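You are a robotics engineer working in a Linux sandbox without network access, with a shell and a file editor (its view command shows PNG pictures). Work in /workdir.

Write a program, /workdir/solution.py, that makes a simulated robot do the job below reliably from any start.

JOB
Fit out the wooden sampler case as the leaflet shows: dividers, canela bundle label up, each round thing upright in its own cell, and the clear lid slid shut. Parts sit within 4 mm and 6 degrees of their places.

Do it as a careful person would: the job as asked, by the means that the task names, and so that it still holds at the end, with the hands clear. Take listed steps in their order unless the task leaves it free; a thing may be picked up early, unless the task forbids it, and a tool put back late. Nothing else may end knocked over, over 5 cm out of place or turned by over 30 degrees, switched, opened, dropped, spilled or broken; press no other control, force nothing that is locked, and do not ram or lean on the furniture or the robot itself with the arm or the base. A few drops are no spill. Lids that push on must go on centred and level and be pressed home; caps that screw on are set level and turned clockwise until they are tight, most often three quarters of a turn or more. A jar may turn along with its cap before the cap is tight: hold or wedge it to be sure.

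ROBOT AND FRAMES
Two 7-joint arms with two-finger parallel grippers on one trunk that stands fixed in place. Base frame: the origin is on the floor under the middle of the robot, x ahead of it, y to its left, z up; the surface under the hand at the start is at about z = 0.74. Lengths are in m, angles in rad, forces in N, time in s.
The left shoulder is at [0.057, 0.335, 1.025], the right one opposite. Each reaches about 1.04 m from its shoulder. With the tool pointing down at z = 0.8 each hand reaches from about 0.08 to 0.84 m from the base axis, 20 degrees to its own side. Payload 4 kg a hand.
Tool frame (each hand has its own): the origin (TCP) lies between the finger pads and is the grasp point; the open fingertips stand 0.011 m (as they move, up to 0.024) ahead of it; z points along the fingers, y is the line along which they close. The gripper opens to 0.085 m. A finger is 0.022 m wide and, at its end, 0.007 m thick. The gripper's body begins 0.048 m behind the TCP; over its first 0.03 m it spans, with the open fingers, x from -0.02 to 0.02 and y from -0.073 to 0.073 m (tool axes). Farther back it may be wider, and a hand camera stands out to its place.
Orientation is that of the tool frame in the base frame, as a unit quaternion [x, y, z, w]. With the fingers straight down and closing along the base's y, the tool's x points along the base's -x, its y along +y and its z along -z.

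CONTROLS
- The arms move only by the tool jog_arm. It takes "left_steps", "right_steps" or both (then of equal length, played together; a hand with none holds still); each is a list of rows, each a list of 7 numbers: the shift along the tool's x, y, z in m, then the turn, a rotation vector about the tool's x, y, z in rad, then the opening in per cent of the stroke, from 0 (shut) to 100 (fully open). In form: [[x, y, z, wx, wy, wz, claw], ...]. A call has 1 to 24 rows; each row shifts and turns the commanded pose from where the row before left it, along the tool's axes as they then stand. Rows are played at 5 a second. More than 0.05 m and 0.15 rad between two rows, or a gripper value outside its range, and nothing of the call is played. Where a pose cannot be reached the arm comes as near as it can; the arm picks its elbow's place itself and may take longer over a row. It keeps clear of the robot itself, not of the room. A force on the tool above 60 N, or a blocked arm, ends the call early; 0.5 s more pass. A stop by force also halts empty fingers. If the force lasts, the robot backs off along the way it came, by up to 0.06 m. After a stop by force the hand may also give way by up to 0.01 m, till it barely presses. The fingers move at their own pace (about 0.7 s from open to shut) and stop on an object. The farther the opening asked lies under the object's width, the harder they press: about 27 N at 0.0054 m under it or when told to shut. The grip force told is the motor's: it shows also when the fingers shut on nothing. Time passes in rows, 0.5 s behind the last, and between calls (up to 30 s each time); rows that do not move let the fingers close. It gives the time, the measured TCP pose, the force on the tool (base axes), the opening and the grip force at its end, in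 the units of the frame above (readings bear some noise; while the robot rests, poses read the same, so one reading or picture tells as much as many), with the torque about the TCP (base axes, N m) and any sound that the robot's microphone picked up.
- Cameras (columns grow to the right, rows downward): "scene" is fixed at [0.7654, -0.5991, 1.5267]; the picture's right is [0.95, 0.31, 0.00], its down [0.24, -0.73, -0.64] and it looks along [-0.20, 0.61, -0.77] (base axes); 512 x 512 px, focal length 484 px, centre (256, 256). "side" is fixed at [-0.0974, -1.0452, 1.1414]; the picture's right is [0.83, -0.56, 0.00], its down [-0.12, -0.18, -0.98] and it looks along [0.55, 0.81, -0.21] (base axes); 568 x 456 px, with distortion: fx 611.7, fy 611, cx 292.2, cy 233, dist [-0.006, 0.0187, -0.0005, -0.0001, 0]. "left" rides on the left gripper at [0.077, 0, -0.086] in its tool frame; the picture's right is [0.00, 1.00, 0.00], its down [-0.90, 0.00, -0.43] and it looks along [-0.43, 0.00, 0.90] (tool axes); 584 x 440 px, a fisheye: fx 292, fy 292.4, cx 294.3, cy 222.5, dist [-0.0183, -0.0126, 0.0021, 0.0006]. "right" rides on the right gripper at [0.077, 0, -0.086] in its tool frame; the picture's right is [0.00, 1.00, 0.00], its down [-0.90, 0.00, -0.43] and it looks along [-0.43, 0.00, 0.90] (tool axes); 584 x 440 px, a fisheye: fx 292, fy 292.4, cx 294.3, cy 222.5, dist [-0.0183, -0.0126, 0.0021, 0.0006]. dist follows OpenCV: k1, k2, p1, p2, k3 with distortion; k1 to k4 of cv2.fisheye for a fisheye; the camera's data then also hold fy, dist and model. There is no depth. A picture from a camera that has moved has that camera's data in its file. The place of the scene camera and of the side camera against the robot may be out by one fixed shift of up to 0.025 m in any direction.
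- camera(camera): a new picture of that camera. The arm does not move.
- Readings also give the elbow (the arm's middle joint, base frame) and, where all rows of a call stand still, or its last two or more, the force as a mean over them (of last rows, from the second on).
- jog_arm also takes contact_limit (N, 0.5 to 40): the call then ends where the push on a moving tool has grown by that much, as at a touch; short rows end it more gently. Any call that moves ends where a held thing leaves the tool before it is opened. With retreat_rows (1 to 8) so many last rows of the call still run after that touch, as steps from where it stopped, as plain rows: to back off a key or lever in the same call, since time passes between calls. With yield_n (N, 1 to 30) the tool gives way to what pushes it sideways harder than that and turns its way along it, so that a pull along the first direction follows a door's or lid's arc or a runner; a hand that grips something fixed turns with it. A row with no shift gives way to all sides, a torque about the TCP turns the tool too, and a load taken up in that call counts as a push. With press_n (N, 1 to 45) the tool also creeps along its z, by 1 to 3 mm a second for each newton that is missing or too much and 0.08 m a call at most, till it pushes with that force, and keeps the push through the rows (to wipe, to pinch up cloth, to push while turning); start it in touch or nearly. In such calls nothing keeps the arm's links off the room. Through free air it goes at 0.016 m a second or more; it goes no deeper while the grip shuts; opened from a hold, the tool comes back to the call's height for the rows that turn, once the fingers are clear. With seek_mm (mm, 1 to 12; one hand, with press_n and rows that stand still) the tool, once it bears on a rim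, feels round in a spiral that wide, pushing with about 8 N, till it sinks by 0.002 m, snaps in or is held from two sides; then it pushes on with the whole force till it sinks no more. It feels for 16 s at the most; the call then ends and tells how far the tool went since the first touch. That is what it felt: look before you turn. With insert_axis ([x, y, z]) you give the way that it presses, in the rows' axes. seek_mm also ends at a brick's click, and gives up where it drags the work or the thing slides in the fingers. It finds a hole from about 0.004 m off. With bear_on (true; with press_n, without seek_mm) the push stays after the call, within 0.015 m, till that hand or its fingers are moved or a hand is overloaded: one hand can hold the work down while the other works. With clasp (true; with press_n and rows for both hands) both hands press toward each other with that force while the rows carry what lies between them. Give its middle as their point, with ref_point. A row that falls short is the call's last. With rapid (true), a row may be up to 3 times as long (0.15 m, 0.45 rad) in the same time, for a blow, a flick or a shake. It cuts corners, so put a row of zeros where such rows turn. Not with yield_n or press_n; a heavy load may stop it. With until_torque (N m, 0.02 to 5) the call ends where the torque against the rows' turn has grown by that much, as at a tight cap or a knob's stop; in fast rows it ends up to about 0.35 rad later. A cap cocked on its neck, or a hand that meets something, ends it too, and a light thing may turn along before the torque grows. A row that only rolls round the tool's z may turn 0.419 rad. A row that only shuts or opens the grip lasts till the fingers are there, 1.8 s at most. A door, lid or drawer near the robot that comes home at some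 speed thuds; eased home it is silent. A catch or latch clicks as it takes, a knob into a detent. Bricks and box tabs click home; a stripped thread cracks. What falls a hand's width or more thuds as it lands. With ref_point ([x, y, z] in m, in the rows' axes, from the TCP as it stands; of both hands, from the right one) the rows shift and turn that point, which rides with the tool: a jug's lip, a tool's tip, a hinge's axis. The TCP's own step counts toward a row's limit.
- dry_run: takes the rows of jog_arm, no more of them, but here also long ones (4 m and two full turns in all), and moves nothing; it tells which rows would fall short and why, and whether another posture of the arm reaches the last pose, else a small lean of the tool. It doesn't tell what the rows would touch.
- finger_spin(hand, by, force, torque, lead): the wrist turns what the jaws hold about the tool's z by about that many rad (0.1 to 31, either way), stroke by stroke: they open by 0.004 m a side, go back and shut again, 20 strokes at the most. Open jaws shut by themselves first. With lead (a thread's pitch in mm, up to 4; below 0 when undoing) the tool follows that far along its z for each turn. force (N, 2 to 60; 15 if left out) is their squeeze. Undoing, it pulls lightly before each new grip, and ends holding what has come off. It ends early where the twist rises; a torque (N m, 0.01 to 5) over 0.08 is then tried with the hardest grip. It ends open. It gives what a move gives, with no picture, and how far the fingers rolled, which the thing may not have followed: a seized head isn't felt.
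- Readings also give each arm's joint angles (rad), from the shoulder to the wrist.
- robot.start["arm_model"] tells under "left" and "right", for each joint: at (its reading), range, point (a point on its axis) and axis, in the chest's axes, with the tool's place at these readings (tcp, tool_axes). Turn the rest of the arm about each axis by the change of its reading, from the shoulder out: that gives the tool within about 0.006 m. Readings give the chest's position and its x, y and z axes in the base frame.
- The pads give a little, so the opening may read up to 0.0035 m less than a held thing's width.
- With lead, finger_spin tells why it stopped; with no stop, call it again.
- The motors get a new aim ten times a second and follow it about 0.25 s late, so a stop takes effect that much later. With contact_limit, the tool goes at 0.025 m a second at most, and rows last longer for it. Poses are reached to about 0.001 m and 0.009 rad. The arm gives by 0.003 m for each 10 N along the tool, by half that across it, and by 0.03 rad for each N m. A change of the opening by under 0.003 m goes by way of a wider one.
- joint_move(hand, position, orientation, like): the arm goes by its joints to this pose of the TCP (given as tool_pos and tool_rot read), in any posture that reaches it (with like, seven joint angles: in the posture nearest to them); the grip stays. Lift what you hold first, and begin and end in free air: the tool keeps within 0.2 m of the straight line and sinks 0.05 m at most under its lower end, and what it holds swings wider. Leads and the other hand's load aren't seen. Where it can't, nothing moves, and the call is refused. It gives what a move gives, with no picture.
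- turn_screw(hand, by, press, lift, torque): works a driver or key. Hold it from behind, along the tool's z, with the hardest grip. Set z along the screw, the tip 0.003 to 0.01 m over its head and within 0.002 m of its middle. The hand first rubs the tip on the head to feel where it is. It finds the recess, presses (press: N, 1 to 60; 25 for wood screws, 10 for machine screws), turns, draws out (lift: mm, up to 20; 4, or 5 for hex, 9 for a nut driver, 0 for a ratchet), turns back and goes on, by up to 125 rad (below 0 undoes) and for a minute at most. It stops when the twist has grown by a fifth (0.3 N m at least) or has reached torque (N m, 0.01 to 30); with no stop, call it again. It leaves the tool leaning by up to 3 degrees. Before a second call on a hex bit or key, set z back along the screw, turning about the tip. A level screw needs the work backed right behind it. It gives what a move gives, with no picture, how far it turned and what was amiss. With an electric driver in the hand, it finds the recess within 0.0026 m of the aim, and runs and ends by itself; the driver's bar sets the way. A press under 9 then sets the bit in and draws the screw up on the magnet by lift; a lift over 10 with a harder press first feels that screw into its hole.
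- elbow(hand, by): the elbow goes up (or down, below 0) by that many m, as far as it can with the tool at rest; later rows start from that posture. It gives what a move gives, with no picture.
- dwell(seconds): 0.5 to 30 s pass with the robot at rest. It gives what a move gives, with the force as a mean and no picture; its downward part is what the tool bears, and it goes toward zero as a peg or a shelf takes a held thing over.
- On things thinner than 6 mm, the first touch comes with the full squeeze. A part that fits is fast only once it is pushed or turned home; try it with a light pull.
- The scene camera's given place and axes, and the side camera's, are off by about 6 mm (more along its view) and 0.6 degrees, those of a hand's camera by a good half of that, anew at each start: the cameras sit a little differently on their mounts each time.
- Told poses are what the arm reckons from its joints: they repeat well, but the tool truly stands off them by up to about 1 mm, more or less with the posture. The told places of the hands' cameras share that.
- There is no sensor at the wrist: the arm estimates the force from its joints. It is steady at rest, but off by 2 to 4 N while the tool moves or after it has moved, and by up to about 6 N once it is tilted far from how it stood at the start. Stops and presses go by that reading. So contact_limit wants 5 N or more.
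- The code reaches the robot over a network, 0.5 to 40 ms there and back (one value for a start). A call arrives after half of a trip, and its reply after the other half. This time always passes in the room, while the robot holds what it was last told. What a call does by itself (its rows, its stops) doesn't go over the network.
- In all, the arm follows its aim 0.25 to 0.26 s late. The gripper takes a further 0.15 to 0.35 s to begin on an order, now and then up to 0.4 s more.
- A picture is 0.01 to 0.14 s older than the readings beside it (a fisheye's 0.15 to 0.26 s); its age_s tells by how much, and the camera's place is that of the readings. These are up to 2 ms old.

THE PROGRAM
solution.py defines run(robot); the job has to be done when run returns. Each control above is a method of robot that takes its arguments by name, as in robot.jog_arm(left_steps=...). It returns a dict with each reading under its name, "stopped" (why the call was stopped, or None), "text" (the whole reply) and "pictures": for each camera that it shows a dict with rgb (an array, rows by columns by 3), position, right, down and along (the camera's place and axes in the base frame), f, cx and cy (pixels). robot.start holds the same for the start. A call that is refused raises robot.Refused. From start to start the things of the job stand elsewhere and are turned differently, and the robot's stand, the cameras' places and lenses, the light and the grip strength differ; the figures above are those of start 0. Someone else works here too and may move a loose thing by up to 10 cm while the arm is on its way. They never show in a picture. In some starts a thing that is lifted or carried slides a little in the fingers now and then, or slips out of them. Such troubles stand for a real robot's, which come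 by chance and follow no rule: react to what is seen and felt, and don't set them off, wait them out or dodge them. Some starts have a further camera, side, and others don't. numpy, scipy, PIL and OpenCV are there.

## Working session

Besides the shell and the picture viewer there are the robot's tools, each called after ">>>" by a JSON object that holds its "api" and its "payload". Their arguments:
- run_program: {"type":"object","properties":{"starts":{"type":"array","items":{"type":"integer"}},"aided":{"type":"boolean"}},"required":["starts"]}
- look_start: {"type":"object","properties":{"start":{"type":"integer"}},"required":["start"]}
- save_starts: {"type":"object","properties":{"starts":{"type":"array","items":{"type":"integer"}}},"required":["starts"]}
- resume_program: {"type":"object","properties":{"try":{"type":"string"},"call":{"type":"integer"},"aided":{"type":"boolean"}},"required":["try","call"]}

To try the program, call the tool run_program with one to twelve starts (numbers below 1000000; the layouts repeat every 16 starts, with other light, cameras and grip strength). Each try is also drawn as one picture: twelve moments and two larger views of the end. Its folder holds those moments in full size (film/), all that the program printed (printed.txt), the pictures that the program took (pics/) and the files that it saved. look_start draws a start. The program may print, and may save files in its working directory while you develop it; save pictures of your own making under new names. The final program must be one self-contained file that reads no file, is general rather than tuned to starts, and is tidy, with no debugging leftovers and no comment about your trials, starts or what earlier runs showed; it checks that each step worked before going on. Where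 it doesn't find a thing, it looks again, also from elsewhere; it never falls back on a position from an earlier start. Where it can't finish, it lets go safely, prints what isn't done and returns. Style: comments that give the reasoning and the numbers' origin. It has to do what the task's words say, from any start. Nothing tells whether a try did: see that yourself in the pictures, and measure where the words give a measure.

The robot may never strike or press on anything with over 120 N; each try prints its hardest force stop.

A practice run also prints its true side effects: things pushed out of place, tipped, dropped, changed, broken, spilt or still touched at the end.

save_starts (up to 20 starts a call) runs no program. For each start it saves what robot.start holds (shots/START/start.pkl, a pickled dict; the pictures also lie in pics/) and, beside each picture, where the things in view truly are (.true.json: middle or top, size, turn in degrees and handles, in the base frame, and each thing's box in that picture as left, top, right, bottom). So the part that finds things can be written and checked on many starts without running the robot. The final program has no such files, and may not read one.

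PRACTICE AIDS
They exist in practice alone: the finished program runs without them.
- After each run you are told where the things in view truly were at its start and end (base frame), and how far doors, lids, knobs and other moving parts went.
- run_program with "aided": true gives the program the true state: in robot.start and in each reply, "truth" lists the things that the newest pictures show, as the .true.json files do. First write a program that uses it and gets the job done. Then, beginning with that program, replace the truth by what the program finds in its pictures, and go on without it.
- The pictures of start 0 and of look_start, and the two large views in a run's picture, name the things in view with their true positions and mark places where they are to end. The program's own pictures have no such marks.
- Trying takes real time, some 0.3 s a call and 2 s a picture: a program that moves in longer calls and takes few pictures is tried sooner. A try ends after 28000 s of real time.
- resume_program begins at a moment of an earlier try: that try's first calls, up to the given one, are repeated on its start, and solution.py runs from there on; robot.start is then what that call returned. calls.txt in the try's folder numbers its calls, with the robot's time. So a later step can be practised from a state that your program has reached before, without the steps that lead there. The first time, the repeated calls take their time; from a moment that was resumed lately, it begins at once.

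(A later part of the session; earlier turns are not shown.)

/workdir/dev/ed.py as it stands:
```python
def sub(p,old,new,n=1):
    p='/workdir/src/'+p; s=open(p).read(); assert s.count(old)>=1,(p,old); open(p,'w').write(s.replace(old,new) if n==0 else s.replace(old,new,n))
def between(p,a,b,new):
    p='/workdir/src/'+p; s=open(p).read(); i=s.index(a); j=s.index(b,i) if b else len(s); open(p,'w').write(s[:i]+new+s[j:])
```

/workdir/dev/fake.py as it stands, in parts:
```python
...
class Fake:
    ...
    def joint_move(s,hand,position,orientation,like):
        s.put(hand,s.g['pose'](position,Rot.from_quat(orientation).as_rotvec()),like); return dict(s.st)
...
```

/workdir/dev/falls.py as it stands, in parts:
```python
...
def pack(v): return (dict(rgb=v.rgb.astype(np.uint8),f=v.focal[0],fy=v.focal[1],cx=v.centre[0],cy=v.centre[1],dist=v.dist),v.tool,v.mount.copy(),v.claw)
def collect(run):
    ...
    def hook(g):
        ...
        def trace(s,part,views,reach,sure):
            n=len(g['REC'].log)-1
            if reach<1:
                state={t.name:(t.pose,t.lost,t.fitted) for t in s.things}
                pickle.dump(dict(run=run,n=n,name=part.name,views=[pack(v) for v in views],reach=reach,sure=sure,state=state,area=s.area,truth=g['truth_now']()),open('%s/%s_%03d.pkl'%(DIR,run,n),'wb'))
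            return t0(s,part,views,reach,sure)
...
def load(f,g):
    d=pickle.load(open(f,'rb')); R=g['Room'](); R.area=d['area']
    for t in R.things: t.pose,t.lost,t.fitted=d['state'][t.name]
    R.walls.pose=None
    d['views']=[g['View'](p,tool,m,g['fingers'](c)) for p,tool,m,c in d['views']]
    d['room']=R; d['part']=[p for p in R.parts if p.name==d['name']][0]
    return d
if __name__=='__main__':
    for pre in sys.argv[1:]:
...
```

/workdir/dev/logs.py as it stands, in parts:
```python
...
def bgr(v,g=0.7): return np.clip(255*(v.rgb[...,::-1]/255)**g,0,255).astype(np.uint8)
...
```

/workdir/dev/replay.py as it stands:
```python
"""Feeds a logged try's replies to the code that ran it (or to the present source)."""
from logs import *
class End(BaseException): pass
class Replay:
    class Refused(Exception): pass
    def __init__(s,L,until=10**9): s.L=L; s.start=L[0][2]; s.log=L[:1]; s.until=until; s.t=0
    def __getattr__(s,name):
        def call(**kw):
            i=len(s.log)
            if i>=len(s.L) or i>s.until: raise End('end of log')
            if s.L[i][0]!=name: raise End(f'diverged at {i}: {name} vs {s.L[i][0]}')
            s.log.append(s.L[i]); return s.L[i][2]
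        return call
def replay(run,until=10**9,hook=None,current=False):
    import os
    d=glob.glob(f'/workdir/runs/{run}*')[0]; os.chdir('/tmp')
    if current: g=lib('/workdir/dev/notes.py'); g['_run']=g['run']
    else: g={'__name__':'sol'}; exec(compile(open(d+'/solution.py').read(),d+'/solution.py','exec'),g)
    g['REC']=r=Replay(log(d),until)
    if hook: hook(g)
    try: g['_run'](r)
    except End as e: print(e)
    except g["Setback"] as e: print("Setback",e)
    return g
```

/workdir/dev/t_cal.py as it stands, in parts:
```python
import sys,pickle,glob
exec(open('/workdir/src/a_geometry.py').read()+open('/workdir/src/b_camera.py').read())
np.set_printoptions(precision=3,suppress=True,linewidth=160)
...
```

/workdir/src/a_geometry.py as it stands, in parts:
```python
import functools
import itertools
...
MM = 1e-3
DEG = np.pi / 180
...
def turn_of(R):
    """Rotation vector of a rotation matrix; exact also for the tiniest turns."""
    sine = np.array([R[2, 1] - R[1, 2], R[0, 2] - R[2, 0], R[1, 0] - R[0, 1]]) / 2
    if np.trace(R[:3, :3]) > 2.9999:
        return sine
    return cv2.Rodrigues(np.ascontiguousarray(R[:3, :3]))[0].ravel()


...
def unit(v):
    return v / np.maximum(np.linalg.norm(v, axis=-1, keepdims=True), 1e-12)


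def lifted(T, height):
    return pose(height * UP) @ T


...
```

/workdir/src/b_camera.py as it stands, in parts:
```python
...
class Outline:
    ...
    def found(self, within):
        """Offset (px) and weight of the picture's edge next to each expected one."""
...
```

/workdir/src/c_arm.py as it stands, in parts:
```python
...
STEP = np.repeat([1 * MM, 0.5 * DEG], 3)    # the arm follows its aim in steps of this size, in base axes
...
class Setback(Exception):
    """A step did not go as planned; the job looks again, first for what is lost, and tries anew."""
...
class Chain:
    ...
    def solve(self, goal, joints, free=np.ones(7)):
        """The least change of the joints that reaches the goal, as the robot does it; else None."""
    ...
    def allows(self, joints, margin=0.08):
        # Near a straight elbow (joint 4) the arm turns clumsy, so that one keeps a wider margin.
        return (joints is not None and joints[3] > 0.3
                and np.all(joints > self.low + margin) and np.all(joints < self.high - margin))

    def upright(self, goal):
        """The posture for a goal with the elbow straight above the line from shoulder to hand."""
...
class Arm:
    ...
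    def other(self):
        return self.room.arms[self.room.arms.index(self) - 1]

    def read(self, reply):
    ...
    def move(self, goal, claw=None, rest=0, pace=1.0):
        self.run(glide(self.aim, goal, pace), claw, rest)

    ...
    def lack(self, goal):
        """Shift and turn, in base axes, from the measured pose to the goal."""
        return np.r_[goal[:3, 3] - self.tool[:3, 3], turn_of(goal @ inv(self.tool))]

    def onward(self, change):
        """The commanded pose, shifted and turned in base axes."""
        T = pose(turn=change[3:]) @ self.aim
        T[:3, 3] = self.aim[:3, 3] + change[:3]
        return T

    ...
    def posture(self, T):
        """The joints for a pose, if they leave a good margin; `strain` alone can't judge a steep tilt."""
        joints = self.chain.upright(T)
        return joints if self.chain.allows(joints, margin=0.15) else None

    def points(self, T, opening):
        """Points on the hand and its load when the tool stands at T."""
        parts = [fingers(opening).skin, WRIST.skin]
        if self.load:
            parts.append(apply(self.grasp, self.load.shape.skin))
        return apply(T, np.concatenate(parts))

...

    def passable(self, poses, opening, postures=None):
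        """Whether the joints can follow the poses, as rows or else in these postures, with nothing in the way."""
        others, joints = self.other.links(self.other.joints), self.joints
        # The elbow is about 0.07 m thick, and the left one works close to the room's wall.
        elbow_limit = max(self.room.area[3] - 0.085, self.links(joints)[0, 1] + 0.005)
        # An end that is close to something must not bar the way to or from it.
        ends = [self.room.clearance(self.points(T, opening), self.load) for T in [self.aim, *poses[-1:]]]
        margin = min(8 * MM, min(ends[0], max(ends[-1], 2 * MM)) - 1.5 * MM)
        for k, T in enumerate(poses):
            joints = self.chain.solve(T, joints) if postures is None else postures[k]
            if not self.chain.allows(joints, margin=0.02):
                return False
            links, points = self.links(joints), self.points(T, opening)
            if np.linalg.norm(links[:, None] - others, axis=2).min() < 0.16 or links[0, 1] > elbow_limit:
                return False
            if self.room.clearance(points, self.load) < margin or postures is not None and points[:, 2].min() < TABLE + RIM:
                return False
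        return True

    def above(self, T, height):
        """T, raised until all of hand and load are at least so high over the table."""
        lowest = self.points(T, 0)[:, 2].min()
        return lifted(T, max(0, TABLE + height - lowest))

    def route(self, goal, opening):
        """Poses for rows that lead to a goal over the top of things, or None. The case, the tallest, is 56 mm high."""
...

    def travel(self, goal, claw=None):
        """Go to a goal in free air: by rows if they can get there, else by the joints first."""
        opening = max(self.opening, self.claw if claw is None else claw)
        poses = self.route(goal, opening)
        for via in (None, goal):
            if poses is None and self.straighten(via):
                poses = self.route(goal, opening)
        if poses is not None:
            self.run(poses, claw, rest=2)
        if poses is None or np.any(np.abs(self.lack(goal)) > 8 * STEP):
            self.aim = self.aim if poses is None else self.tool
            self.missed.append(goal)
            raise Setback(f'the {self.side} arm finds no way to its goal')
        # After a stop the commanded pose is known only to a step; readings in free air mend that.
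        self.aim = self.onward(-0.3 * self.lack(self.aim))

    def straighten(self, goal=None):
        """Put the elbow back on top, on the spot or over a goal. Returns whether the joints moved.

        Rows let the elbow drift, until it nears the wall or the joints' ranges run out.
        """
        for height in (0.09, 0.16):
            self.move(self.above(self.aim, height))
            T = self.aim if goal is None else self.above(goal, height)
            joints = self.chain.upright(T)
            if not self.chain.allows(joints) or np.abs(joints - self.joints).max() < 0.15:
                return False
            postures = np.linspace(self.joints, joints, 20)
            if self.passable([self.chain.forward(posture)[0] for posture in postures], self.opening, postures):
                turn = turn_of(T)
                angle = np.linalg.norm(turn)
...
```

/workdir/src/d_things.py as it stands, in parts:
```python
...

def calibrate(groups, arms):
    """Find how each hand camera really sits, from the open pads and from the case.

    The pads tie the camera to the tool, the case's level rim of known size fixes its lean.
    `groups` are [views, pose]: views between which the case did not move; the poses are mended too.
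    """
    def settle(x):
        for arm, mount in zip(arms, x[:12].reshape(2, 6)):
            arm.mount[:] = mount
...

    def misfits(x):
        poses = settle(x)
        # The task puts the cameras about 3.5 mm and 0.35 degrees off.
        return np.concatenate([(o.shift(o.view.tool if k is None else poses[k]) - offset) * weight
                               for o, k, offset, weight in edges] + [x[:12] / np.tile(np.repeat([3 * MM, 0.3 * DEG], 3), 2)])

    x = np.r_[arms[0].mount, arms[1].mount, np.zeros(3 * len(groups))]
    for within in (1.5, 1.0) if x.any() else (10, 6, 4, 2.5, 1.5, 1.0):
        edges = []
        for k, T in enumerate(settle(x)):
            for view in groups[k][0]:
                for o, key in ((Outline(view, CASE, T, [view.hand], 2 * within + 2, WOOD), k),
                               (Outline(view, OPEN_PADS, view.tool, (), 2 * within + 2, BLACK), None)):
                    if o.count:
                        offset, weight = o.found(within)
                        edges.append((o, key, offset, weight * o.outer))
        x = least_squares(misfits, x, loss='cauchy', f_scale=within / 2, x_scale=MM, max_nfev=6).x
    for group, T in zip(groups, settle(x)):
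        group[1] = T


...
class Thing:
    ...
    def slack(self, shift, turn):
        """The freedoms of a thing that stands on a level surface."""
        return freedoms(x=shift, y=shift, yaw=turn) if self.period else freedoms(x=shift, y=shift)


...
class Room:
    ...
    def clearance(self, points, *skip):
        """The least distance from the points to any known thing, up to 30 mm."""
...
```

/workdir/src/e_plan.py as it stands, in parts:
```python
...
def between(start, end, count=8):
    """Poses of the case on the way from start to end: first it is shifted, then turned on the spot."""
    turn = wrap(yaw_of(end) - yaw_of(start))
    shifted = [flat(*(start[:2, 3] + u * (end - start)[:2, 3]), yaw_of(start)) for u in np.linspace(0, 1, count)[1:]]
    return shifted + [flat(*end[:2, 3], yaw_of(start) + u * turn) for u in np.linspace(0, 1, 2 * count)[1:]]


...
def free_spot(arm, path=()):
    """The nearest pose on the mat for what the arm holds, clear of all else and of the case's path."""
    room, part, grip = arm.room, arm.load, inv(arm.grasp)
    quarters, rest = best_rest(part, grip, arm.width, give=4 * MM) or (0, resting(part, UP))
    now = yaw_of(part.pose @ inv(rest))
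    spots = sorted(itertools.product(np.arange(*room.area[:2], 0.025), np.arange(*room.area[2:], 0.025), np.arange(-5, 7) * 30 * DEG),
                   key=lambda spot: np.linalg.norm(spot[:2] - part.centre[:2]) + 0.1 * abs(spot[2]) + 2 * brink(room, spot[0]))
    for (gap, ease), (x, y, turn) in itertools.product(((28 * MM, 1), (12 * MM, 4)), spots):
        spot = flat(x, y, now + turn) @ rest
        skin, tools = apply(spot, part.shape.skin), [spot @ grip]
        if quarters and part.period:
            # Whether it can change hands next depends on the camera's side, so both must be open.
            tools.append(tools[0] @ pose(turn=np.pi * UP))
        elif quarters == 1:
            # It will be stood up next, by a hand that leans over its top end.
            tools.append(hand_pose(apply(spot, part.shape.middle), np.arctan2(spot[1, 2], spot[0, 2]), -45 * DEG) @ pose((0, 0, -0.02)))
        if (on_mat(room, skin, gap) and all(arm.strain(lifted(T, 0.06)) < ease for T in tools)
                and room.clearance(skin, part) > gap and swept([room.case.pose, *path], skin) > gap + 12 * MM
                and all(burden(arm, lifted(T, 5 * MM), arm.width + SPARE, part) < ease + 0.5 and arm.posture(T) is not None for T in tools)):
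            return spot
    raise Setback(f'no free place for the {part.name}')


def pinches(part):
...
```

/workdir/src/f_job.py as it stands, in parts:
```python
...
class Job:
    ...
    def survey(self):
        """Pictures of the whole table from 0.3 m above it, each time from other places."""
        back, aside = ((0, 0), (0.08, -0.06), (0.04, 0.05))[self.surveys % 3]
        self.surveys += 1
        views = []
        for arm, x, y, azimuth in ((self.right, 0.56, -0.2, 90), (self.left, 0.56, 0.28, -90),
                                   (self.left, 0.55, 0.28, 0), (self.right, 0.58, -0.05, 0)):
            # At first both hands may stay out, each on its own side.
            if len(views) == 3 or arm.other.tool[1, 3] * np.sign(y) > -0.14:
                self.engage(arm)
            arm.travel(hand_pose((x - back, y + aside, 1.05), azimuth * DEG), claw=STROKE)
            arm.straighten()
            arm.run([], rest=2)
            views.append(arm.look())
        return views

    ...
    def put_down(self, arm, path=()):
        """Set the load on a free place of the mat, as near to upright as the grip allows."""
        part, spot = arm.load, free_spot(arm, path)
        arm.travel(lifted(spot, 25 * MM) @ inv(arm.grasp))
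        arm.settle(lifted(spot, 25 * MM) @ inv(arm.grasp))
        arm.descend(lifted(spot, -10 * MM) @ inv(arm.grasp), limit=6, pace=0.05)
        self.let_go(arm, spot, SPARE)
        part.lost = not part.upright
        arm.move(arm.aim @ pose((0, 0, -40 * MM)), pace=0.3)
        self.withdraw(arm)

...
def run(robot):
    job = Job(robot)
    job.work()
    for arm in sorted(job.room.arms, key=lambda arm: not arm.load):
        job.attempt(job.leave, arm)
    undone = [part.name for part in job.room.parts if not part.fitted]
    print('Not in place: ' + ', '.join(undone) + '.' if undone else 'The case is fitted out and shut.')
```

View /tmp/m.png

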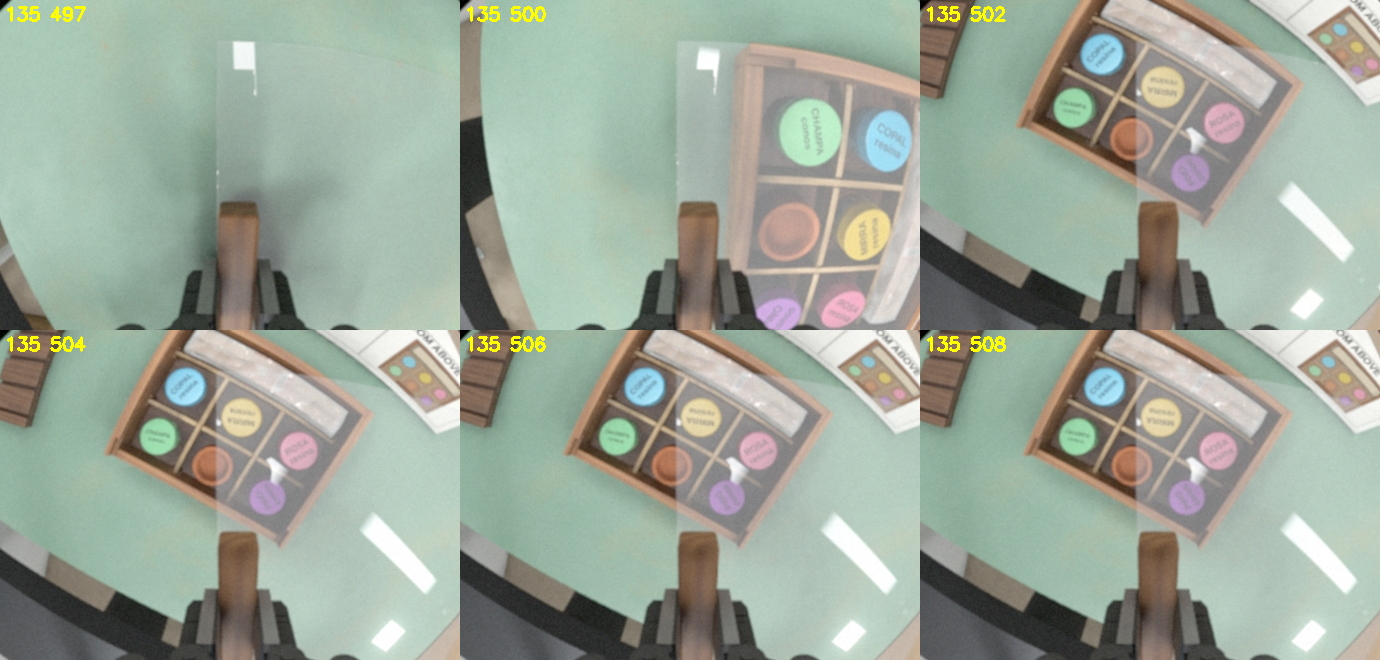

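```bash
cd /workdir/dev; cat > /tmp/e5.py <<'E'
import sys; sys.path.insert(0,'/workdir/dev')
from ed import *
between('c_arm.py','    def passable(self, poses, opening, postures=None):','    def above(','''    def passable(self, poses, opening):
        """Whether the joints can follow the poses and nothing stands in the way."""
        others, joints = self.other.links(self.other.joints), self.joints
        # The elbow is about 0.07 m thick, and the left one works close to the room's wall.
        elbow_limit = max(self.room.area[3] - 0.085, self.links(joints)[0, 1] + 0.005)
        # An end that is close to something must not bar the way to or from it.
        ends = [self.room.clearance(self.points(T, opening), self.load) for T in [self.aim, *poses[-1:]]]
        margin = min(8 * MM, min(ends[0], max(ends[-1], 2 * MM)) - 1.5 * MM)
        for T in poses:
            joints = self.chain.solve(T, joints)
            if not self.chain.allows(joints, margin=0.02):
                return False
            links = self.links(joints)
            if np.linalg.norm(links[:, None] - others, axis=2).min() < 0.16 or links[0, 1] > elbow_limit:
                return False
            if self.room.clearance(self.points(T, opening), self.load) < margin:
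                return False
        return True

''')
between('c_arm.py','    def travel(self, goal, claw=None):',None,'''    def travel(self, goal, claw=None):
        """Go to a goal in free air."""
        opening = max(self.opening, self.claw if claw is None else claw)
        poses = self.route(goal, opening)
        if poses is None:
            self.straighten()
            poses = self.route(goal, opening)
        if poses is None:
            self.missed.append(goal)
            raise Setback(f'no free way for the {self.side} arm')
        self.run(poses, claw, rest=2)
        if np.any(np.abs(self.lack(goal)) > 8 * STEP):
            self.aim = self.tool
            self.missed.append(goal)
            raise Setback(f'the {self.side} arm fell short')
        # After a stop the commanded pose is known only to a step; readings in free air mend that.
        self.aim = self.onward(-0.3 * self.lack(self.aim))

    def straighten(self):
        """Put the elbow back on top: rows let it drift, until it nears the wall or a joint's limit."""
        self.move(self.above(self.aim, 0.09))
        joints = self.chain.upright(self.aim)
        if self.chain.allows(joints) and np.abs(joints - self.joints).max() > 0.15:
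            turn = turn_of(self.aim)
            angle = np.linalg.norm(turn)
            with contextlib.suppress(self.robot.Refused):
                self.read(self.robot.joint_move(
                    hand=self.side, position=self.aim[:3, 3].tolist(), like=joints.tolist(),
                    orientation=[*(unit(turn) * np.sin(angle / 2)).tolist(), float(np.cos(angle / 2))]))
''')
sub('a_geometry.py','import functools','import contextlib\nimport functools')
sub('e_plan.py','''arm.posture(T) is not None for T in tools)):
            return spot
''','''arm.posture(T) is not None for T in tools)):
            if arm.route(lifted(tools[0], 25 * MM), arm.opening) is not None:
                return spot
            arm.missed.append(tools[0])
''')
sub('f_job.py','''        part, spot = arm.load, free_spot(arm, path)
''','''        arm.straighten()
        part, spot = arm.load, free_spot(arm, path)
''')
E
python3 /tmp/e5.py; grep -n "straighten" ../src/*.py; grep "watch    case" ../runs/027_start135/notes.txt | awk '{print $1,$4,$(NF-6),$(NF-5)}' | tr '\n' ';'; cat agree.py | head -20; cat > /tmp/r135.py <<'E'
import sys; sys.path.insert(0,'/workdir/dev')
from replay import *
g=replay('027_start135',until=40); J=g['JOB']
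print([a.mount*np.repeat([1e3,1/DEG],3) for a in J.room.arms], J.room.area)
g=replay('027_start130',until=30); J=g['JOB'];print(J.room.area)
E
python3 /tmp/r135.py; sed -n 40,218p ../src/b_camera.py
```

```text
../src/c_arm.py:310:            self.straighten()
../src/c_arm.py:323:    def straighten(self):
../src/f_job.py:35:            arm.straighten()
../src/f_job.py:311:        arm.straighten()
../src/f_job.py:495:        arm.straighten()
../src/f_job.py:550:        giver.straighten()
../src/f_job.py:554:        taker.straighten()
25 0.545 1.9 -2.3;41 0.918 -1.0 1.1;61 0.920 -0.4 -0.2;74 0.941 -0.3 1.0;77 0.977 -0.8 1.1;86 0.761 -2.3 0.9;95 0.705 -1.6 0.7;108 0.924 -0.7 0.8;142 0.955 -0.7 -0.3;155 0.948 -0.3 1.2;162 0.931 -0.6 1.5;169 0.721 -2.1 1.5;179 0.997 -0.7 0.1;184 0.999 -0.4 -0.1;188 0.995 -0.4 0.5;197 0.992 -0.6 0.3;207 0.993 -0.5 0.3;217 0.996 -0.3 0.2;229 0.996 -0.7 -0.1;231 1.000 -0.4 -0.3;236 0.984 -1.2 -0.6;246 0.750 -0.7 1.5;252 0.689 -0.3 1.6;256 0.711 -0.6 1.4;266 0.914 -0.2 0.1;270 0.923 -0.6 0.1;276 0.901 -0.4 -0.0;288 0.996 -0.9 0.2;306 0.993 -1.3 0.5;330 0.983 -1.4 1.5;339 0.761 -1.7 0.9;342 0.713 0.8 1.4;344 0.653 1.3 1.7;348 0.785 0.5 1.9;361 0.807 -1.3 1.8;379 0.990 -0.6 1.1;384 0.983 -0.4 0.9;388 0.988 -0.8 1.1;397 0.999 -0.8 -0.1;401 0.990 -0.6 0.2;409 0.986 -0.6 0.0;421 0.785 -1.3 0.7;438 0.978 -0.6 0.2;446 0.963 -0.8 0.1;450 0.971 -0.5 0.1;452 0.994 -0.4 0.4;452 0.994 -0.4 0.4;452 0.994 -0.4 0.4;452 0.994 -0.4 0.4;452 0.994 -0.4 0.4;452 0.994 -0.4 0.4;452 0.994 -0.4 0.4;468 0.726 -1.6 1.4;487 0.733 -2.9 1.8;487 0.733 -2.9 1.8;487 0.732 -2.9 1.8;487 0.733 -2.9 1.8;489 0.892 -0.6 0.8;489 0.733 -2.9 1.8;489 0.733 -2.9 1.8;489 0.732 -2.9 1.8;500 0.460 -1.6 4.7;"""agree.py RUNPREFIX... : low agreement values by thing"""
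import sys,glob,collections,numpy as np
D=collections.defaultdict(list)
for pre in sys.argv[1:]:
  for f in sorted(glob.glob('/workdir/runs/%s*/notes.txt'%pre)):
    last=''
    for l in open(f):
        if l[4:9]=='watch':
            name=l[13:25].strip(); D[name+(' +lid' if name=='case' and 'lid' in last[13:25] else '')].append((float(l[26:31]),f.split('start')[1].split('/')[0]+':'+l[:3].strip()))
        last=l
for k,v in D.items(): v.sort(); print('%-14s n%4d med %.2f  '%(k,len(v),v[len(v)//2][0]),' '.join('%.2f(%s)'%x for x in v[:7]))
case [[0.55, 0.71], [0.87, 0.94]]
Setback: the canela bundle DROPPED 107. 40
end of log
[array([-2.183, -2.002,  2.64 , -0.148,  0.39 , -0.591]), array([-1.107,  0.019, -4.609,  0.013, -0.023, -0.202])] [ 0.276  0.894 -0.486  0.513]
case [[0.87, 0.96], [0.59, 0.74]]
canela bundle 9.9 site [  0.6    0.02 -92.39]
end of log
[ 0.375  0.993 -0.486  0.513]
        self.gain = 150 / np.exp(mat[2])

    @property
    def pose(self):
        return self.tool @ CAMERA @ nudge(self.mount)

    @property
    def eye(self):
        return self.pose[:3, 3]

    @property
    def pixels(self):
        return np.indices(self.rgb.shape[:2])[::-1].transpose(1, 2, 0)

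    def bend(self, angle):
        k, square = self.dist, angle * angle
        return 1 + square * (k[0] + square * (k[1] + square * (k[2] + square * k[3])))

    def project(self, points):
        local = apply(inv(self.pose), points)
        side = np.maximum(np.hypot(local[..., 0], local[..., 1]), 1e-9)
        angle = np.minimum(np.arctan2(side, local[..., 2]), 1.5)
        return local[..., :2] * (angle * self.bend(angle) / side)[..., None] * self.focal + self.centre

    def rays(self, pixels):
        q = (pixels - self.centre) / self.focal
        angle = bent = np.maximum(np.linalg.norm(q, axis=-1, keepdims=True), 1e-9)
        for _ in range(6):
            angle = bent / self.bend(angle)
        return np.concatenate([q * np.sin(angle) / bent, np.cos(angle)], -1) @ self.pose[:3, :3].T

    def on_plane(self, rays, z):
        return self.eye + rays * (z - self.eye[2]) / np.minimum(rays[..., 2:], -1e-3)

    def depth(self, rays, solids):
        """How far it is along each ray to the first of the solids, up to 2 m."""
        depth = np.full(rays.shape[:-1], 2, np.float32)
        for shape, T in solids:
            toward = apply(T, shape.middle) - self.eye
            near = rays @ toward > np.sqrt(max(toward @ toward - shape.radius ** 2, 0))
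            depth[near] = np.minimum(depth[near], shape.entry(apply(inv(T), self.eye), rays[near] @ T[:3, :3]))
        return depth

    def holds(self, pixels, border=4):
        """Whether pixels lie in the picture and inside the lens's image circle."""
        size = np.array(self.rgb.shape[1::-1])
        return (np.all((pixels > border) & (pixels < size - 1 - border), -1)
                & (np.linalg.norm(pixels - self.centre, axis=-1) < size[0] / 2 - border))

    def likeness(self, colour):
        """Per pixel, 0 to 1, how well it matches a colour."""
        if colour not in self.matches:
            tint, spread, gloss = np.float32(colour[0]), np.float32(colour[1]), colour[2]
            off, paler = (self.tint - tint) / spread, (GREY - tint) / spread
            off -= np.clip(off @ paler / (paler @ paler + 1e-6), 0, gloss)[..., None] * paler
            self.matches[colour] = np.exp(-0.5 * np.sum(off * off, -1))
        return self.matches[colour]

    def owned(self, colour):
        """Per pixel, 0 to 1, whether it may belong to a thing of this colour, lit or in shade."""
        return np.minimum(2 * self.likeness((colour[0], (*colour[1][:2], 0.7), colour[2])), 1)

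    def grain(self):
        """Per pixel: how much of an edge it is (0 to 1), and that times cos and sin of twice its direction."""
        smooth = cv2.GaussianBlur(np.log(self.rgb + 12), (0, 0), 0.8)
        gx, gy = (cv2.Sobel(smooth, -1, *order) / 8 for order in ((1, 0), (0, 1)))
        xx, yy, xy = (np.sum(a * b, 2) for a, b in ((gx, gx), (gy, gy), (gx, gy)))
        slope = np.sqrt(xx + yy + 1e-9)
        return np.dstack([xx + yy, yy - xx, -2 * xy]) / (slope * (slope + 0.08))[..., None]

    def free(self, solids):
        """Mask of the pixels that show neither the hand nor any of the solids."""
        mask = self.holds(self.pixels).astype(np.uint8)
        for shape, T in [self.hand, *solids]:
            for part in shape.parts:
                points = apply(T, part)
                ahead = unit(points - self.eye) @ self.pose[:3, 2] > 0.1
                if ahead.sum() > 2:
                    cv2.fillConvexPoly(mask, cv2.convexHull(np.int32(self.project(points[ahead]))), 0)
        return cv2.erode(mask, np.ones((5, 5))).astype(np.float32)


def sample(image, pixels):
    """The image at an array of pixels; OpenCV wants them as a sheet of moderate size."""
    count = pixels[..., 0].size
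    sheet = np.resize(pixels.astype(np.float32), (count // 256 + 1, 256, 2))
    values = cv2.remap(image, sheet, None, cv2.INTER_LINEAR, borderMode=cv2.BORDER_REPLICATE)
    return values.reshape(-1, *image.shape[2:])[:count].reshape(pixels.shape[:-1] + image.shape[2:])


def share(views, colour, points, covers):
    """The share of the points, as far as they are in plain view, that show a colour."""
    total = weight = 0
    for view in views:
        pixels = view.project(points)
        clear = sample(view.free(covers), pixels)
        total, weight = total + clear @ (sample(view.likeness(colour), pixels) > 0.5), weight + clear.sum()
    return total / max(weight, 1)


def hidden(eye, points, solids, grow):
    """Whether any of the (shape, pose) solids covers each point."""
    out = np.zeros(len(points), bool)
    for shape, T in solids:
        back = inv(T)
        out |= shape.blocks(apply(back, eye), apply(back, points), grow)
    return out


class Outline:
    """The edges that a shape at a pose shows in a view, and what the picture holds across each."""

    PITCH = 0.5     # px between the samples of a profile

    def __init__(self, view, shape, T, covers=(), reach=4, colour=None):
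        self.view = view
        eye = apply(inv(T), view.eye)
        points, first, second = shape.edges
        sight = unit(eye - points)
        facing = np.c_[np.sum(sight * first, 1), np.sum(sight * second, 1)]
        along = unit(np.cross(first, second))
        across = unit(np.cross(along, sight))
        across *= np.sign(np.sum(across * (first + second), 1))[:, None]
        rim = facing.min(1) < 0.02       # a face seen this flatly is no wider than a line
        # A rounded edge shows its outline where the line of sight grazes it, a crease at its middle.
        core = points - shape.bevel * (first + second) / (1 + np.sum(first * second, 1))[:, None]
        shown = core + shape.bevel * np.where(rim[:, None], across, unit(first + second))
        pixels = view.project(apply(T, shown))
        keep = (facing.max(1) > 0.02) & view.holds(pixels) & (rim | (np.sum(first * second, 1) < 0.7))
        keep[keep] = ~shape.blocks(eye, points[keep] + 0.2 * MM * (first + second)[keep])
        keep[keep] = ~hidden(view.eye, apply(T, (points + 3 * MM * sight)[keep]), covers, 1 * MM)
        self.points, self.pixels, across = shown[keep], pixels[keep], across[keep]
        self.count = len(self.points)
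        self.normals = np.zeros((0, 2))
        self.offsets = np.arange(-reach, reach + 0.1, self.PITCH)
        self.strength = self.response = np.zeros((0, len(self.offsets)))
        self.outer = np.zeros(0, bool)
        if not self.count:
            return
        tangents = unit(view.project(apply(T, self.points + along[keep] * MM)) - self.pixels)
        self.normals = tangents[:, ::-1] * (1, -1)
        outward = view.project(apply(T, self.points + across * MM)) - self.pixels
        self.normals *= np.sign(np.sum(self.normals * outward, 1))[:, None]
        beyond = self.points + across * 1.5 * MM
        self.outer = rim[keep] & ~shape.blocks(eye, eye + 3 * (beyond - eye))

        steps = np.arange(-reach - 2, reach + 2.1, self.PITCH)
        line = self.pixels[:, None] + steps[:, None] * self.normals[:, None]

        def profile(image):
            return np.mean([sample(image, line + k * tangents[:, None]) for k in (-2, -1, 0, 1, 2)], 0)

        colours = profile(view.rgb) * view.gain
        self.strength = np.linalg.norm(colours[:, 6:-2] - colours[:, 2:-6], axis=2)
        self.response = self.strength / (self.strength + 25)
        if colour:
            like = profile(view.likeness(colour))
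            fall = np.clip(like[:, :-8] - like[:, 8:], 0, 1)
            self.response[self.outer] *= 0.3 + 2 * fall[self.outer]

    def shift(self, T):
        """How far (px) each edge point moves across its edge when the shape stands at T."""
        return np.sum((self.view.project(apply(T, self.points)) - self.pixels) * self.normals, 1)

    def rates(self, T, twists):
        return np.array([self.shift(T @ nudge(t * 1e-2)) for t in twists]).T / 1e-2

    def found(self, within):
        """Offset (px) and weight of the picture's edge next to each expected one."""
        s = self.strength
        peak = (s[:, 1:-1] >= s[:, :-2]) & (s[:, 1:-1] > s[:, 2:])
        merit = peak * self.response[:, 1:-1] * np.exp(-0.5 * (self.offsets[1:-1] / within) ** 2)
        rows, k = np.arange(self.count), merit.argmax(1) + 1
        before, at, after = s[rows, k - 1], s[rows, k], s[rows, k + 1]
        fine = 0.5 * (before - after) / np.minimum(before - 2 * at + after, -1e-6)
        offset = self.offsets[k] + self.PITCH * np.clip(fine, -0.5, 0.5)
        weight = np.clip((at - 6) / 25, 0, 1) * (merit.max(1) > 0.02)
        return offset, weight
```

```bash
cd /workdir/dev; cat > /tmp/r135.py <<'E'
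import sys; sys.path.insert(0,'/workdir/dev')
from replay import *
run=sys.argv[1]; store={}
def hook(g):
    c0=g['calibrate']
    def cal(groups,arms):
        store.setdefault('in',[]).append(([[v,T.copy()] for v,T in groups],[a.mount.copy() for a in arms]))
        c0(groups,arms); store['groups']=groups
        print([np.round(a.mount*np.repeat([1e3,1/DEG],3),2) for a in arms])
    g['calibrate']=cal
g=replay(run,until=28,hook=hook); J=g['JOB']
ims=[]; side=sys.argv[2]; arm=getattr(J,side)
for vs,T in store['groups']:
    for v in vs:
        if v.mount is arm.mount:
            im=cv2.resize(bgr(v),None,fx=2,fy=2,interpolation=cv2.INTER_CUBIC)
            for shape,P,cov,col in ((g['CASE'],T,[v.hand],(255,0,255)),(g['OPEN_PADS'],v.tool,(),(0,255,255))):
                o=g['Outline'](v,shape,P,cov)
                for p in o.pixels: cv2.circle(im,tuple(np.int32(((p+.5)*2-.5)*16)),10,col,-1,cv2.LINE_AA,4)
            print(g['fit']([v],g['CASE'],T,g['freedoms'](x=.0003,y=.0003),g['WOOD'],(),False)[1])
            ims.append(im)
cv2.imwrite('/tmp/m.png',ims[-1][:760,100:1100])
E
python3 /tmp/r135.py 027_start135 right; grep -h "^case" ../runs/02[3-7]*/printed.txt | tr '\n' ' '
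```

```text
[array([-2.13, -1.94,  2.41, -0.14,  0.37, -0.6 ]), array([-1.11, -0.07, -4.32,  0.02, -0.02, -0.2 ])]
case [[0.55, 0.71], [0.87, 0.94]]
[array([-2.18, -2.  ,  2.64, -0.15,  0.39, -0.59]), array([-1.11,  0.02, -4.61,  0.01, -0.02, -0.2 ])]
end of log
0.923573663863151
0.8284833735593085
0.8932746993321361
0.7604957833000929
case [[0.83, 1.0], [0.74, 0.99]] case [[0.75, 1.0], [0.84, 0.96]] case [[0.96, 0.69], [1.0, 0.79]] case [[0.85, 0.98], [0.89, 0.96]] case [[0.81, 1.0], [0.87, 0.98]] case [[0.84, 0.98], [0.77, 0.97]] case [[0.79, 0.98], [0.8, 0.95]] case [[0.79, 0.98], [0.84, 0.96]] case [[0.79, 1.0], [0.88, 0.99]] case [[0.74, 0.99], [0.82, 1.0]] case [[0.74, 1.0], [0.87, 0.97]] case [[0.83, 1.0], [0.72, 1.0]] case [[0.77, 0.99], [0.76, 0.91]] case [[0.76, 1.0], [0.87, 1.0]] case [[0.87, 0.98], [0.72, 0.72]] case [[0.98, 0.71], [0.98, 0.73]] case [[0.76, 1.0], [0.83, 0.97]] case [[0.86, 0.98], [0.77, 0.98]] case [[0.8, 0.97], [0.79, 0.95]] case [[0.84, 0.94], [0.86, 0.96]] case [[0.75, 0.98], [0.88, 0.97]] case [[0.98, 0.78], [0.98, 0.75]] case [[0.86, 0.98], [0.8, 0.99]] case [[0.81, 0.92], [0.73, 0.92]] case [[0.84, 0.97], [0.83, 0.94]] case [[0.7, 1.0], [0.82, 1.0]] case [[0.98, 0.77], [0.85, 0.73]] case [[0.85, 0.99], [0.81, 0.97]] case [[0.87, 0.96], [0.73, 0.94]] case [[0.85, 0.97], [0.83, 0.95]] case [[0.7, 1.0], [0.82, 1.0]] case [[0.87, 0.96], [0.59, 0.74]] case [[0.82, 0.97], [0.8, 0.95]] case [[0.97, 0.96], [0.67, 0.98]] case [[0.55, 0.71], [0.87, 0.94]] case [[0.72, 1.0], [0.71, 1.0]] case [[0.8, 0.98], [0.84, 0.95]] 
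```

View /tmp/m.png

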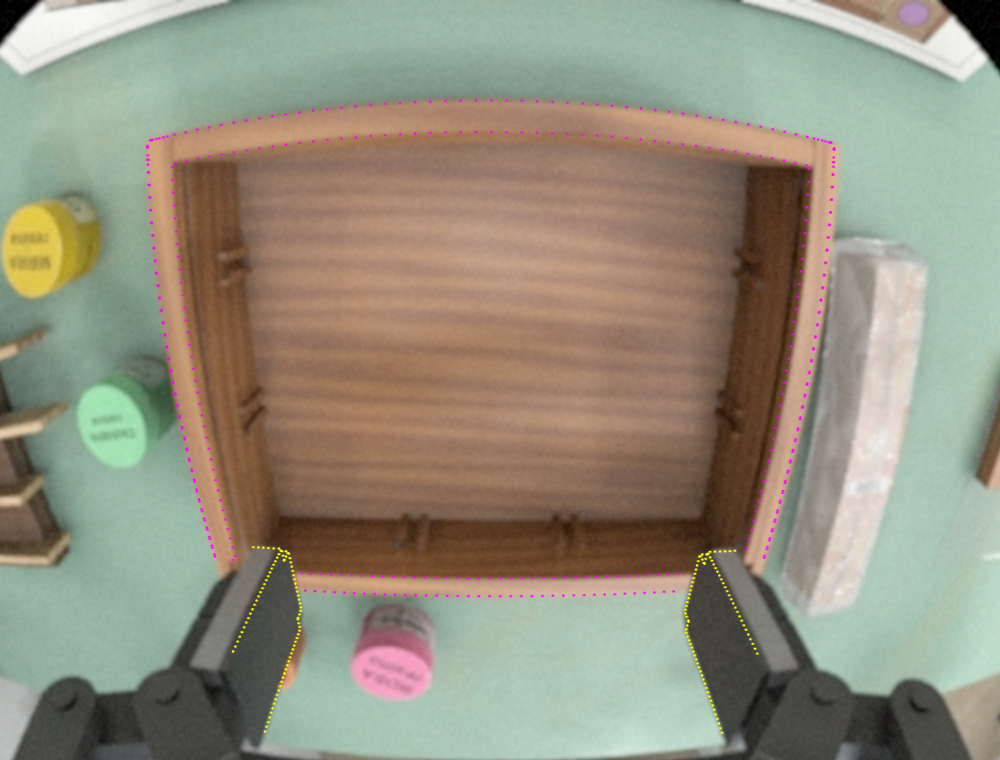

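```bash
cd /workdir/dev; cat > cal_cache.py <<'E'
"""caches the inputs of the second calibration of runs"""
from falls import *
os.makedirs('/tmp/cal',exist_ok=True)
def collect(run):
    def hook(g):
        c0=g['calibrate']; A=g['Arm']; l0=A.look; n=[0]; first=[]
        def look(s): v=l0(s); v.claw=s.opening+.001; v.side=s.side; return v
        A.look=look
        def cal(groups,arms):
            n[0]+=1
            if len(groups)==1: first[:]=[groups[0][1].copy()]
            if len(groups)>1:
                pickle.dump(dict(groups=[[[(pack(v),v.side) for v in vs],T.copy()] for vs,T in groups],mounts=[a.mount.copy() for a in arms],truth=g['truth_now'](),first=first[0]),open('/tmp/cal/%s.pkl'%run,'wb')); raise End('')
            return c0(groups,arms)
        g['calibrate']=cal
    with contextlib.redirect_stdout(io.StringIO()): replay(run,hook=hook)
def loadcal(run,g):
    d=pickle.load(open('/tmp/cal/%s.pkl'%run,'rb'))
    class A: pass
    arms={}
    for s,m in zip(('right','left'),d['mounts']): arms[s]=A(); arms[s].mount=m.copy(); arms[s].side=s
    groups=[]
    for vs,T in d['groups']:
        out=[]
        for (p,tool,m,c),s in vs: v=g['View'](p,tool,arms[s].mount,g['fingers'](c)); v.side=s; out.append(v)
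        groups.append([out,T])
    return groups,list(arms.values()),d
if __name__=='__main__':
    for r in sys.argv[1:]: collect(r)
E
ls ../runs | grep "^02[4-7]" > /tmp/rl; (head -12 /tmp/rl | xargs python3 cal_cache.py) & (tail -n +13 /tmp/rl | xargs python3 cal_cache.py); wait; ls /tmp/cal | wc -l
cat > t_cal.py <<'E'
from cal_cache import *
g=lib()
for kv in sys.argv[2:]: exec(kv,g)
runs=[f[:-4] for f in sorted(os.listdir('/tmp/cal')) if any(k in f for k in sys.argv[1].split(','))]
for run in runs:
    groups,arms,d=loadcal(run,g); g['calibrate'](groups,arms)
    for a in arms:
        line='%s %-5s %s'%(run[1:3]+run[8:],a.side,' '.join('%5.2f'%x for x in a.mount*np.repeat([1e3,1/DEG],3)))
        C=[];P=[]
        for vs,T in groups:
            for v in vs:
                if v.side==a.side:
                    o=g['Outline'](v,g['CASE'],T,[v.hand],5,g['WOOD']); 
                    if o.count: off,w=o.found(2); C.append((off@(w*o.outer)/(w@o.outer+1e-9),np.sqrt(off**2@(w*o.outer)/(w@o.outer+1e-9))))
                    o=g['Outline'](v,g['OPEN_PADS'],v.tool,(),5,g['BLACK']); off,w=o.found(2); P.append((off@(w*o.outer)/(w@o.outer),np.sqrt(off**2@(w*o.outer)/(w@o.outer))))
                    last=v,T
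        print(line,'| case',' '.join('%5.2f/%.2f'%c for c in C),'| pads %5.2f/%.2f'%tuple(np.mean(P,0)),'agree %.2f'%g['fit']([last[0]],g['CASE'],last[1],g['freedoms'](x=.002,y=.002,yaw=.01),g['WOOD'],(),False)[1],flush=True)
E
python3 t_cal.py 027,024_start12
```

```text
26
24t120 right  0.51  1.74  2.33 -0.12  0.38  0.00 | case -0.04/0.30 -0.15/0.20 -0.44/0.84  0.21/0.31 | pads  0.30/0.86 agree 0.98
24t120 left   0.67 -0.62 -4.88  0.13  0.31 -0.00 | case -0.07/0.26 -0.26/1.04 -0.08/0.26 -0.07/0.26 | pads  0.17/0.72 agree 1.00
24t121 right  0.82 -2.53 -0.58 -0.19 -0.02 -0.34 | case -0.00/0.33 -0.07/0.28 -0.16/0.29  0.14/0.37 | pads  0.25/0.81 agree 0.99
24t121 left   1.38  1.47 -2.65 -0.18 -0.16  0.59 | case -0.48/1.05  0.16/0.68 -0.06/0.45  0.22/0.45 | pads  0.31/0.95 agree 0.98
24t122 right -1.25  4.53  2.93  0.10  0.01  0.19 | case -0.31/0.69 -0.12/0.26 -0.19/0.35  0.04/0.17 | pads  0.28/0.86 agree 1.00
24t122 left   2.60  0.92 -0.64 -0.02  0.25 -0.19 | case -0.48/0.86 -0.33/0.92 -0.07/0.18 -0.10/0.28 | pads  0.20/0.74 agree 1.00
24t123 right  3.35 -0.08 -0.79  0.41  0.47 -0.04 | case  0.00/0.46 -0.10/0.25  0.02/0.33 | pads  0.23/0.83 agree 1.00
24t123 left  -10.67  1.76  1.66 -0.42  0.23  0.35 | case -0.33/0.75 -0.15/0.65  0.00/0.49 -0.13/0.60 | pads  0.25/0.76 agree 1.00
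24t124 right  1.87 -0.26 -2.52  0.41 -0.26  0.13 | case  0.07/0.41 -0.31/0.46 -0.05/0.28 -0.15/0.34 | pads  0.17/0.74 agree 0.98
24t124 left  -3.17  0.11 -3.37 -0.14  0.49 -0.04 | case -0.14/0.41  0.04/0.24 -0.16/0.30 -0.12/0.35 | pads  0.26/0.80 agree 0.98
27t130 right  4.71  1.01  1.85 -0.09  0.03 -0.27 | case -0.03/0.28 -0.09/0.38 -0.11/0.26  0.10/0.59 | pads  0.30/0.85 agree 0.96
27t130 left   0.74  0.12  4.66 -0.16  0.41 -0.01 | case -0.19/0.50 -0.17/0.44 -0.05/0.43 -0.25/0.46 | pads -0.27/0.86 agree 0.95
27t133 right  0.10 -2.36  0.46  0.07  0.29 -0.42 | case  0.01/0.33 -0.47/0.60 -0.32/0.78  0.12/0.39 | pads  0.32/0.83 agree 0.97
27t133 left   0.02  4.62  0.77  0.13  0.11 -0.25 | case -0.48/0.91 -0.38/0.43 -0.31/0.70 -0.22/0.40 | pads  0.24/0.82 agree 0.96
27t134 right  2.36  2.47 -6.04 -0.21 -0.19  0.39 | case -0.10/0.44 -0.07/0.39  0.12/0.33  0.22/0.43 | pads  0.37/0.91 agree 0.95
27t134 left  -1.37  0.78  2.76  0.37 -0.13 -0.01 | case -0.37/0.84  0.05/0.32 -0.23/0.49 -0.12/0.32 | pads  0.20/0.83 agree 0.98
27t135 right -2.18 -2.00  2.64 -0.15  0.39 -0.59 | case -0.26/0.63 -0.39/1.11 -0.16/0.95  0.77/1.18 | pads  0.46/0.95 agree 0.81
27t135 left  -1.11  0.02 -4.61  0.01 -0.02 -0.20 | case -0.31/0.45 -0.10/0.39 -0.10/0.29 -0.20/0.38 | pads  0.15/0.74 agree 0.96
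27t136 right  2.54  1.69 -8.90  0.05  0.26  0.03 | case -0.07/0.29 -0.15/0.19 -0.58/0.91  0.01/0.19 | pads  0.10/0.73 agree 1.00
27t136 left  -2.13  0.74  1.09  0.21  0.05  0.04 | case -0.31/0.51 -0.15/0.78 -0.07/0.27 -0.06/0.25 | pads  0.20/0.80 agree 1.00
27t137 right -4.13 -0.26  7.72 -0.43 -0.42  0.04 | case -0.39/0.80 -0.13/0.34 -0.23/0.41 -0.15/0.37 | pads  0.14/0.74 agree 0.98
27t137 left  -4.74 -0.66 -0.08  0.13  0.42  0.01 | case -0.61/1.02 -0.40/0.64 -0.21/0.44 -0.19/0.39 | pads  0.15/0.77 agree 0.97
```

```bash
cd /workdir/dev; cat > /tmp/e6.py <<'E'
import sys; sys.path.insert(0,'/workdir/dev')
from ed import *
sub('d_things.py',"for within in (1.5, 1.0) if x.any() else (10, 6, 4, 2.5, 1.5, 1.0):","for within in (10, 6, 4, 2.5, 1.5, 1.0, 1.0)[2 * x.any():]:")
E
python3 /tmp/e6.py; time python3 t_cal.py 027,024_start12
```

```text
24t120 right  0.51  1.74  2.34 -0.12  0.38  0.00 | case -0.04/0.30 -0.15/0.20 -0.44/0.85  0.21/0.31 | pads  0.31/0.86 agree 0.98
24t120 left   0.68 -0.62 -4.87  0.13  0.31  0.00 | case -0.07/0.26 -0.29/1.09 -0.08/0.26 -0.07/0.26 | pads  0.17/0.72 agree 1.00
24t121 right  0.82 -2.52 -0.58 -0.19 -0.02 -0.34 | case -0.00/0.33 -0.07/0.28 -0.16/0.29  0.13/0.37 | pads  0.25/0.81 agree 0.99
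24t121 left   1.39  1.46 -2.64 -0.19 -0.16  0.59 | case -0.49/1.06  0.15/0.68 -0.06/0.45  0.21/0.45 | pads  0.30/0.92 agree 0.98
24t122 right -1.25  4.53  2.93  0.10  0.01  0.20 | case -0.29/0.67 -0.12/0.26 -0.19/0.35  0.04/0.17 | pads  0.28/0.87 agree 1.00
24t122 left   2.60  0.92 -0.64 -0.02  0.24 -0.19 | case -0.47/0.85 -0.37/1.03 -0.07/0.18 -0.09/0.27 | pads  0.20/0.74 agree 1.00
24t123 right  3.26 -0.23 -0.77  0.32  0.51 -0.05 | case  0.08/0.44 -0.13/0.29 -0.02/0.33 | pads  0.21/0.82 agree 1.00
24t123 left  -10.24  1.98  1.04 -0.38  0.07  0.47 | case -0.15/0.34 -0.31/0.60 -0.04/0.47 -0.04/0.24 | pads -0.06/0.69 agree 1.00
24t124 right  1.88 -0.26 -2.52  0.41 -0.26  0.13 | case  0.07/0.40 -0.32/0.47 -0.05/0.28 -0.15/0.34 | pads  0.17/0.74 agree 0.98
24t124 left  -3.17  0.11 -3.38 -0.14  0.49 -0.05 | case -0.14/0.41  0.04/0.24 -0.16/0.30 -0.11/0.35 | pads  0.26/0.80 agree 0.98
27t130 right  4.73  1.01  1.84 -0.09  0.03 -0.26 | case -0.03/0.28 -0.10/0.38 -0.11/0.26  0.10/0.59 | pads  0.29/0.84 agree 0.96
27t130 left   0.73  0.19  4.57 -0.16  0.41 -0.01 | case -0.19/0.50 -0.15/0.33 -0.04/0.42 -0.19/0.42 | pads -0.33/0.91 agree 0.96
27t133 right  0.09 -2.37  0.47  0.07  0.29 -0.42 | case  0.01/0.33 -0.47/0.60 -0.31/0.77  0.12/0.39 | pads  0.33/0.84 agree 0.97
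27t133 left   0.02  4.61  0.77  0.12  0.11 -0.24 | case -0.48/0.91 -0.38/0.42 -0.30/0.68 -0.22/0.40 | pads  0.24/0.83 agree 0.96
27t134 right  2.36  2.47 -6.03 -0.21 -0.19  0.39 | case -0.10/0.44 -0.09/0.38  0.12/0.33  0.22/0.43 | pads  0.37/0.91 agree 0.95
27t134 left  -1.37  0.78  2.76  0.37 -0.14 -0.01 | case -0.39/0.88  0.05/0.32 -0.23/0.49 -0.12/0.32 | pads  0.20/0.84 agree 0.98
27t135 right -2.18 -2.00  2.64 -0.15  0.39 -0.59 | case -0.27/0.66 -0.38/1.11 -0.16/0.95  0.76/1.20 | pads  0.46/0.95 agree 0.82
27t135 left  -1.11  0.02 -4.61  0.01 -0.02 -0.20 | case -0.31/0.45 -0.11/0.39 -0.10/0.30 -0.19/0.37 | pads  0.14/0.72 agree 0.96
27t136 right  2.54  1.68 -8.90  0.05  0.26  0.03 | case -0.07/0.28 -0.15/0.19 -0.59/0.91  0.01/0.19 | pads  0.09/0.73 agree 1.00
27t136 left  -2.13  0.74  1.09  0.21  0.05  0.04 | case -0.29/0.44 -0.15/0.78 -0.07/0.27 -0.06/0.25 | pads  0.20/0.80 agree 1.00
27t137 right -4.13 -0.26  7.72 -0.43 -0.42  0.04 | case -0.38/0.77 -0.13/0.34 -0.23/0.41 -0.15/0.37 | pads  0.14/0.73 agree 0.98
27t137 left  -4.74 -0.66 -0.08  0.13  0.43  0.01 | case -0.60/1.01 -0.39/0.64 -0.21/0.44 -0.19/0.39 | pads  0.15/0.77 agree 0.97
real	0m13.161s
user	0m22.613s
sys	0m0.117s
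```

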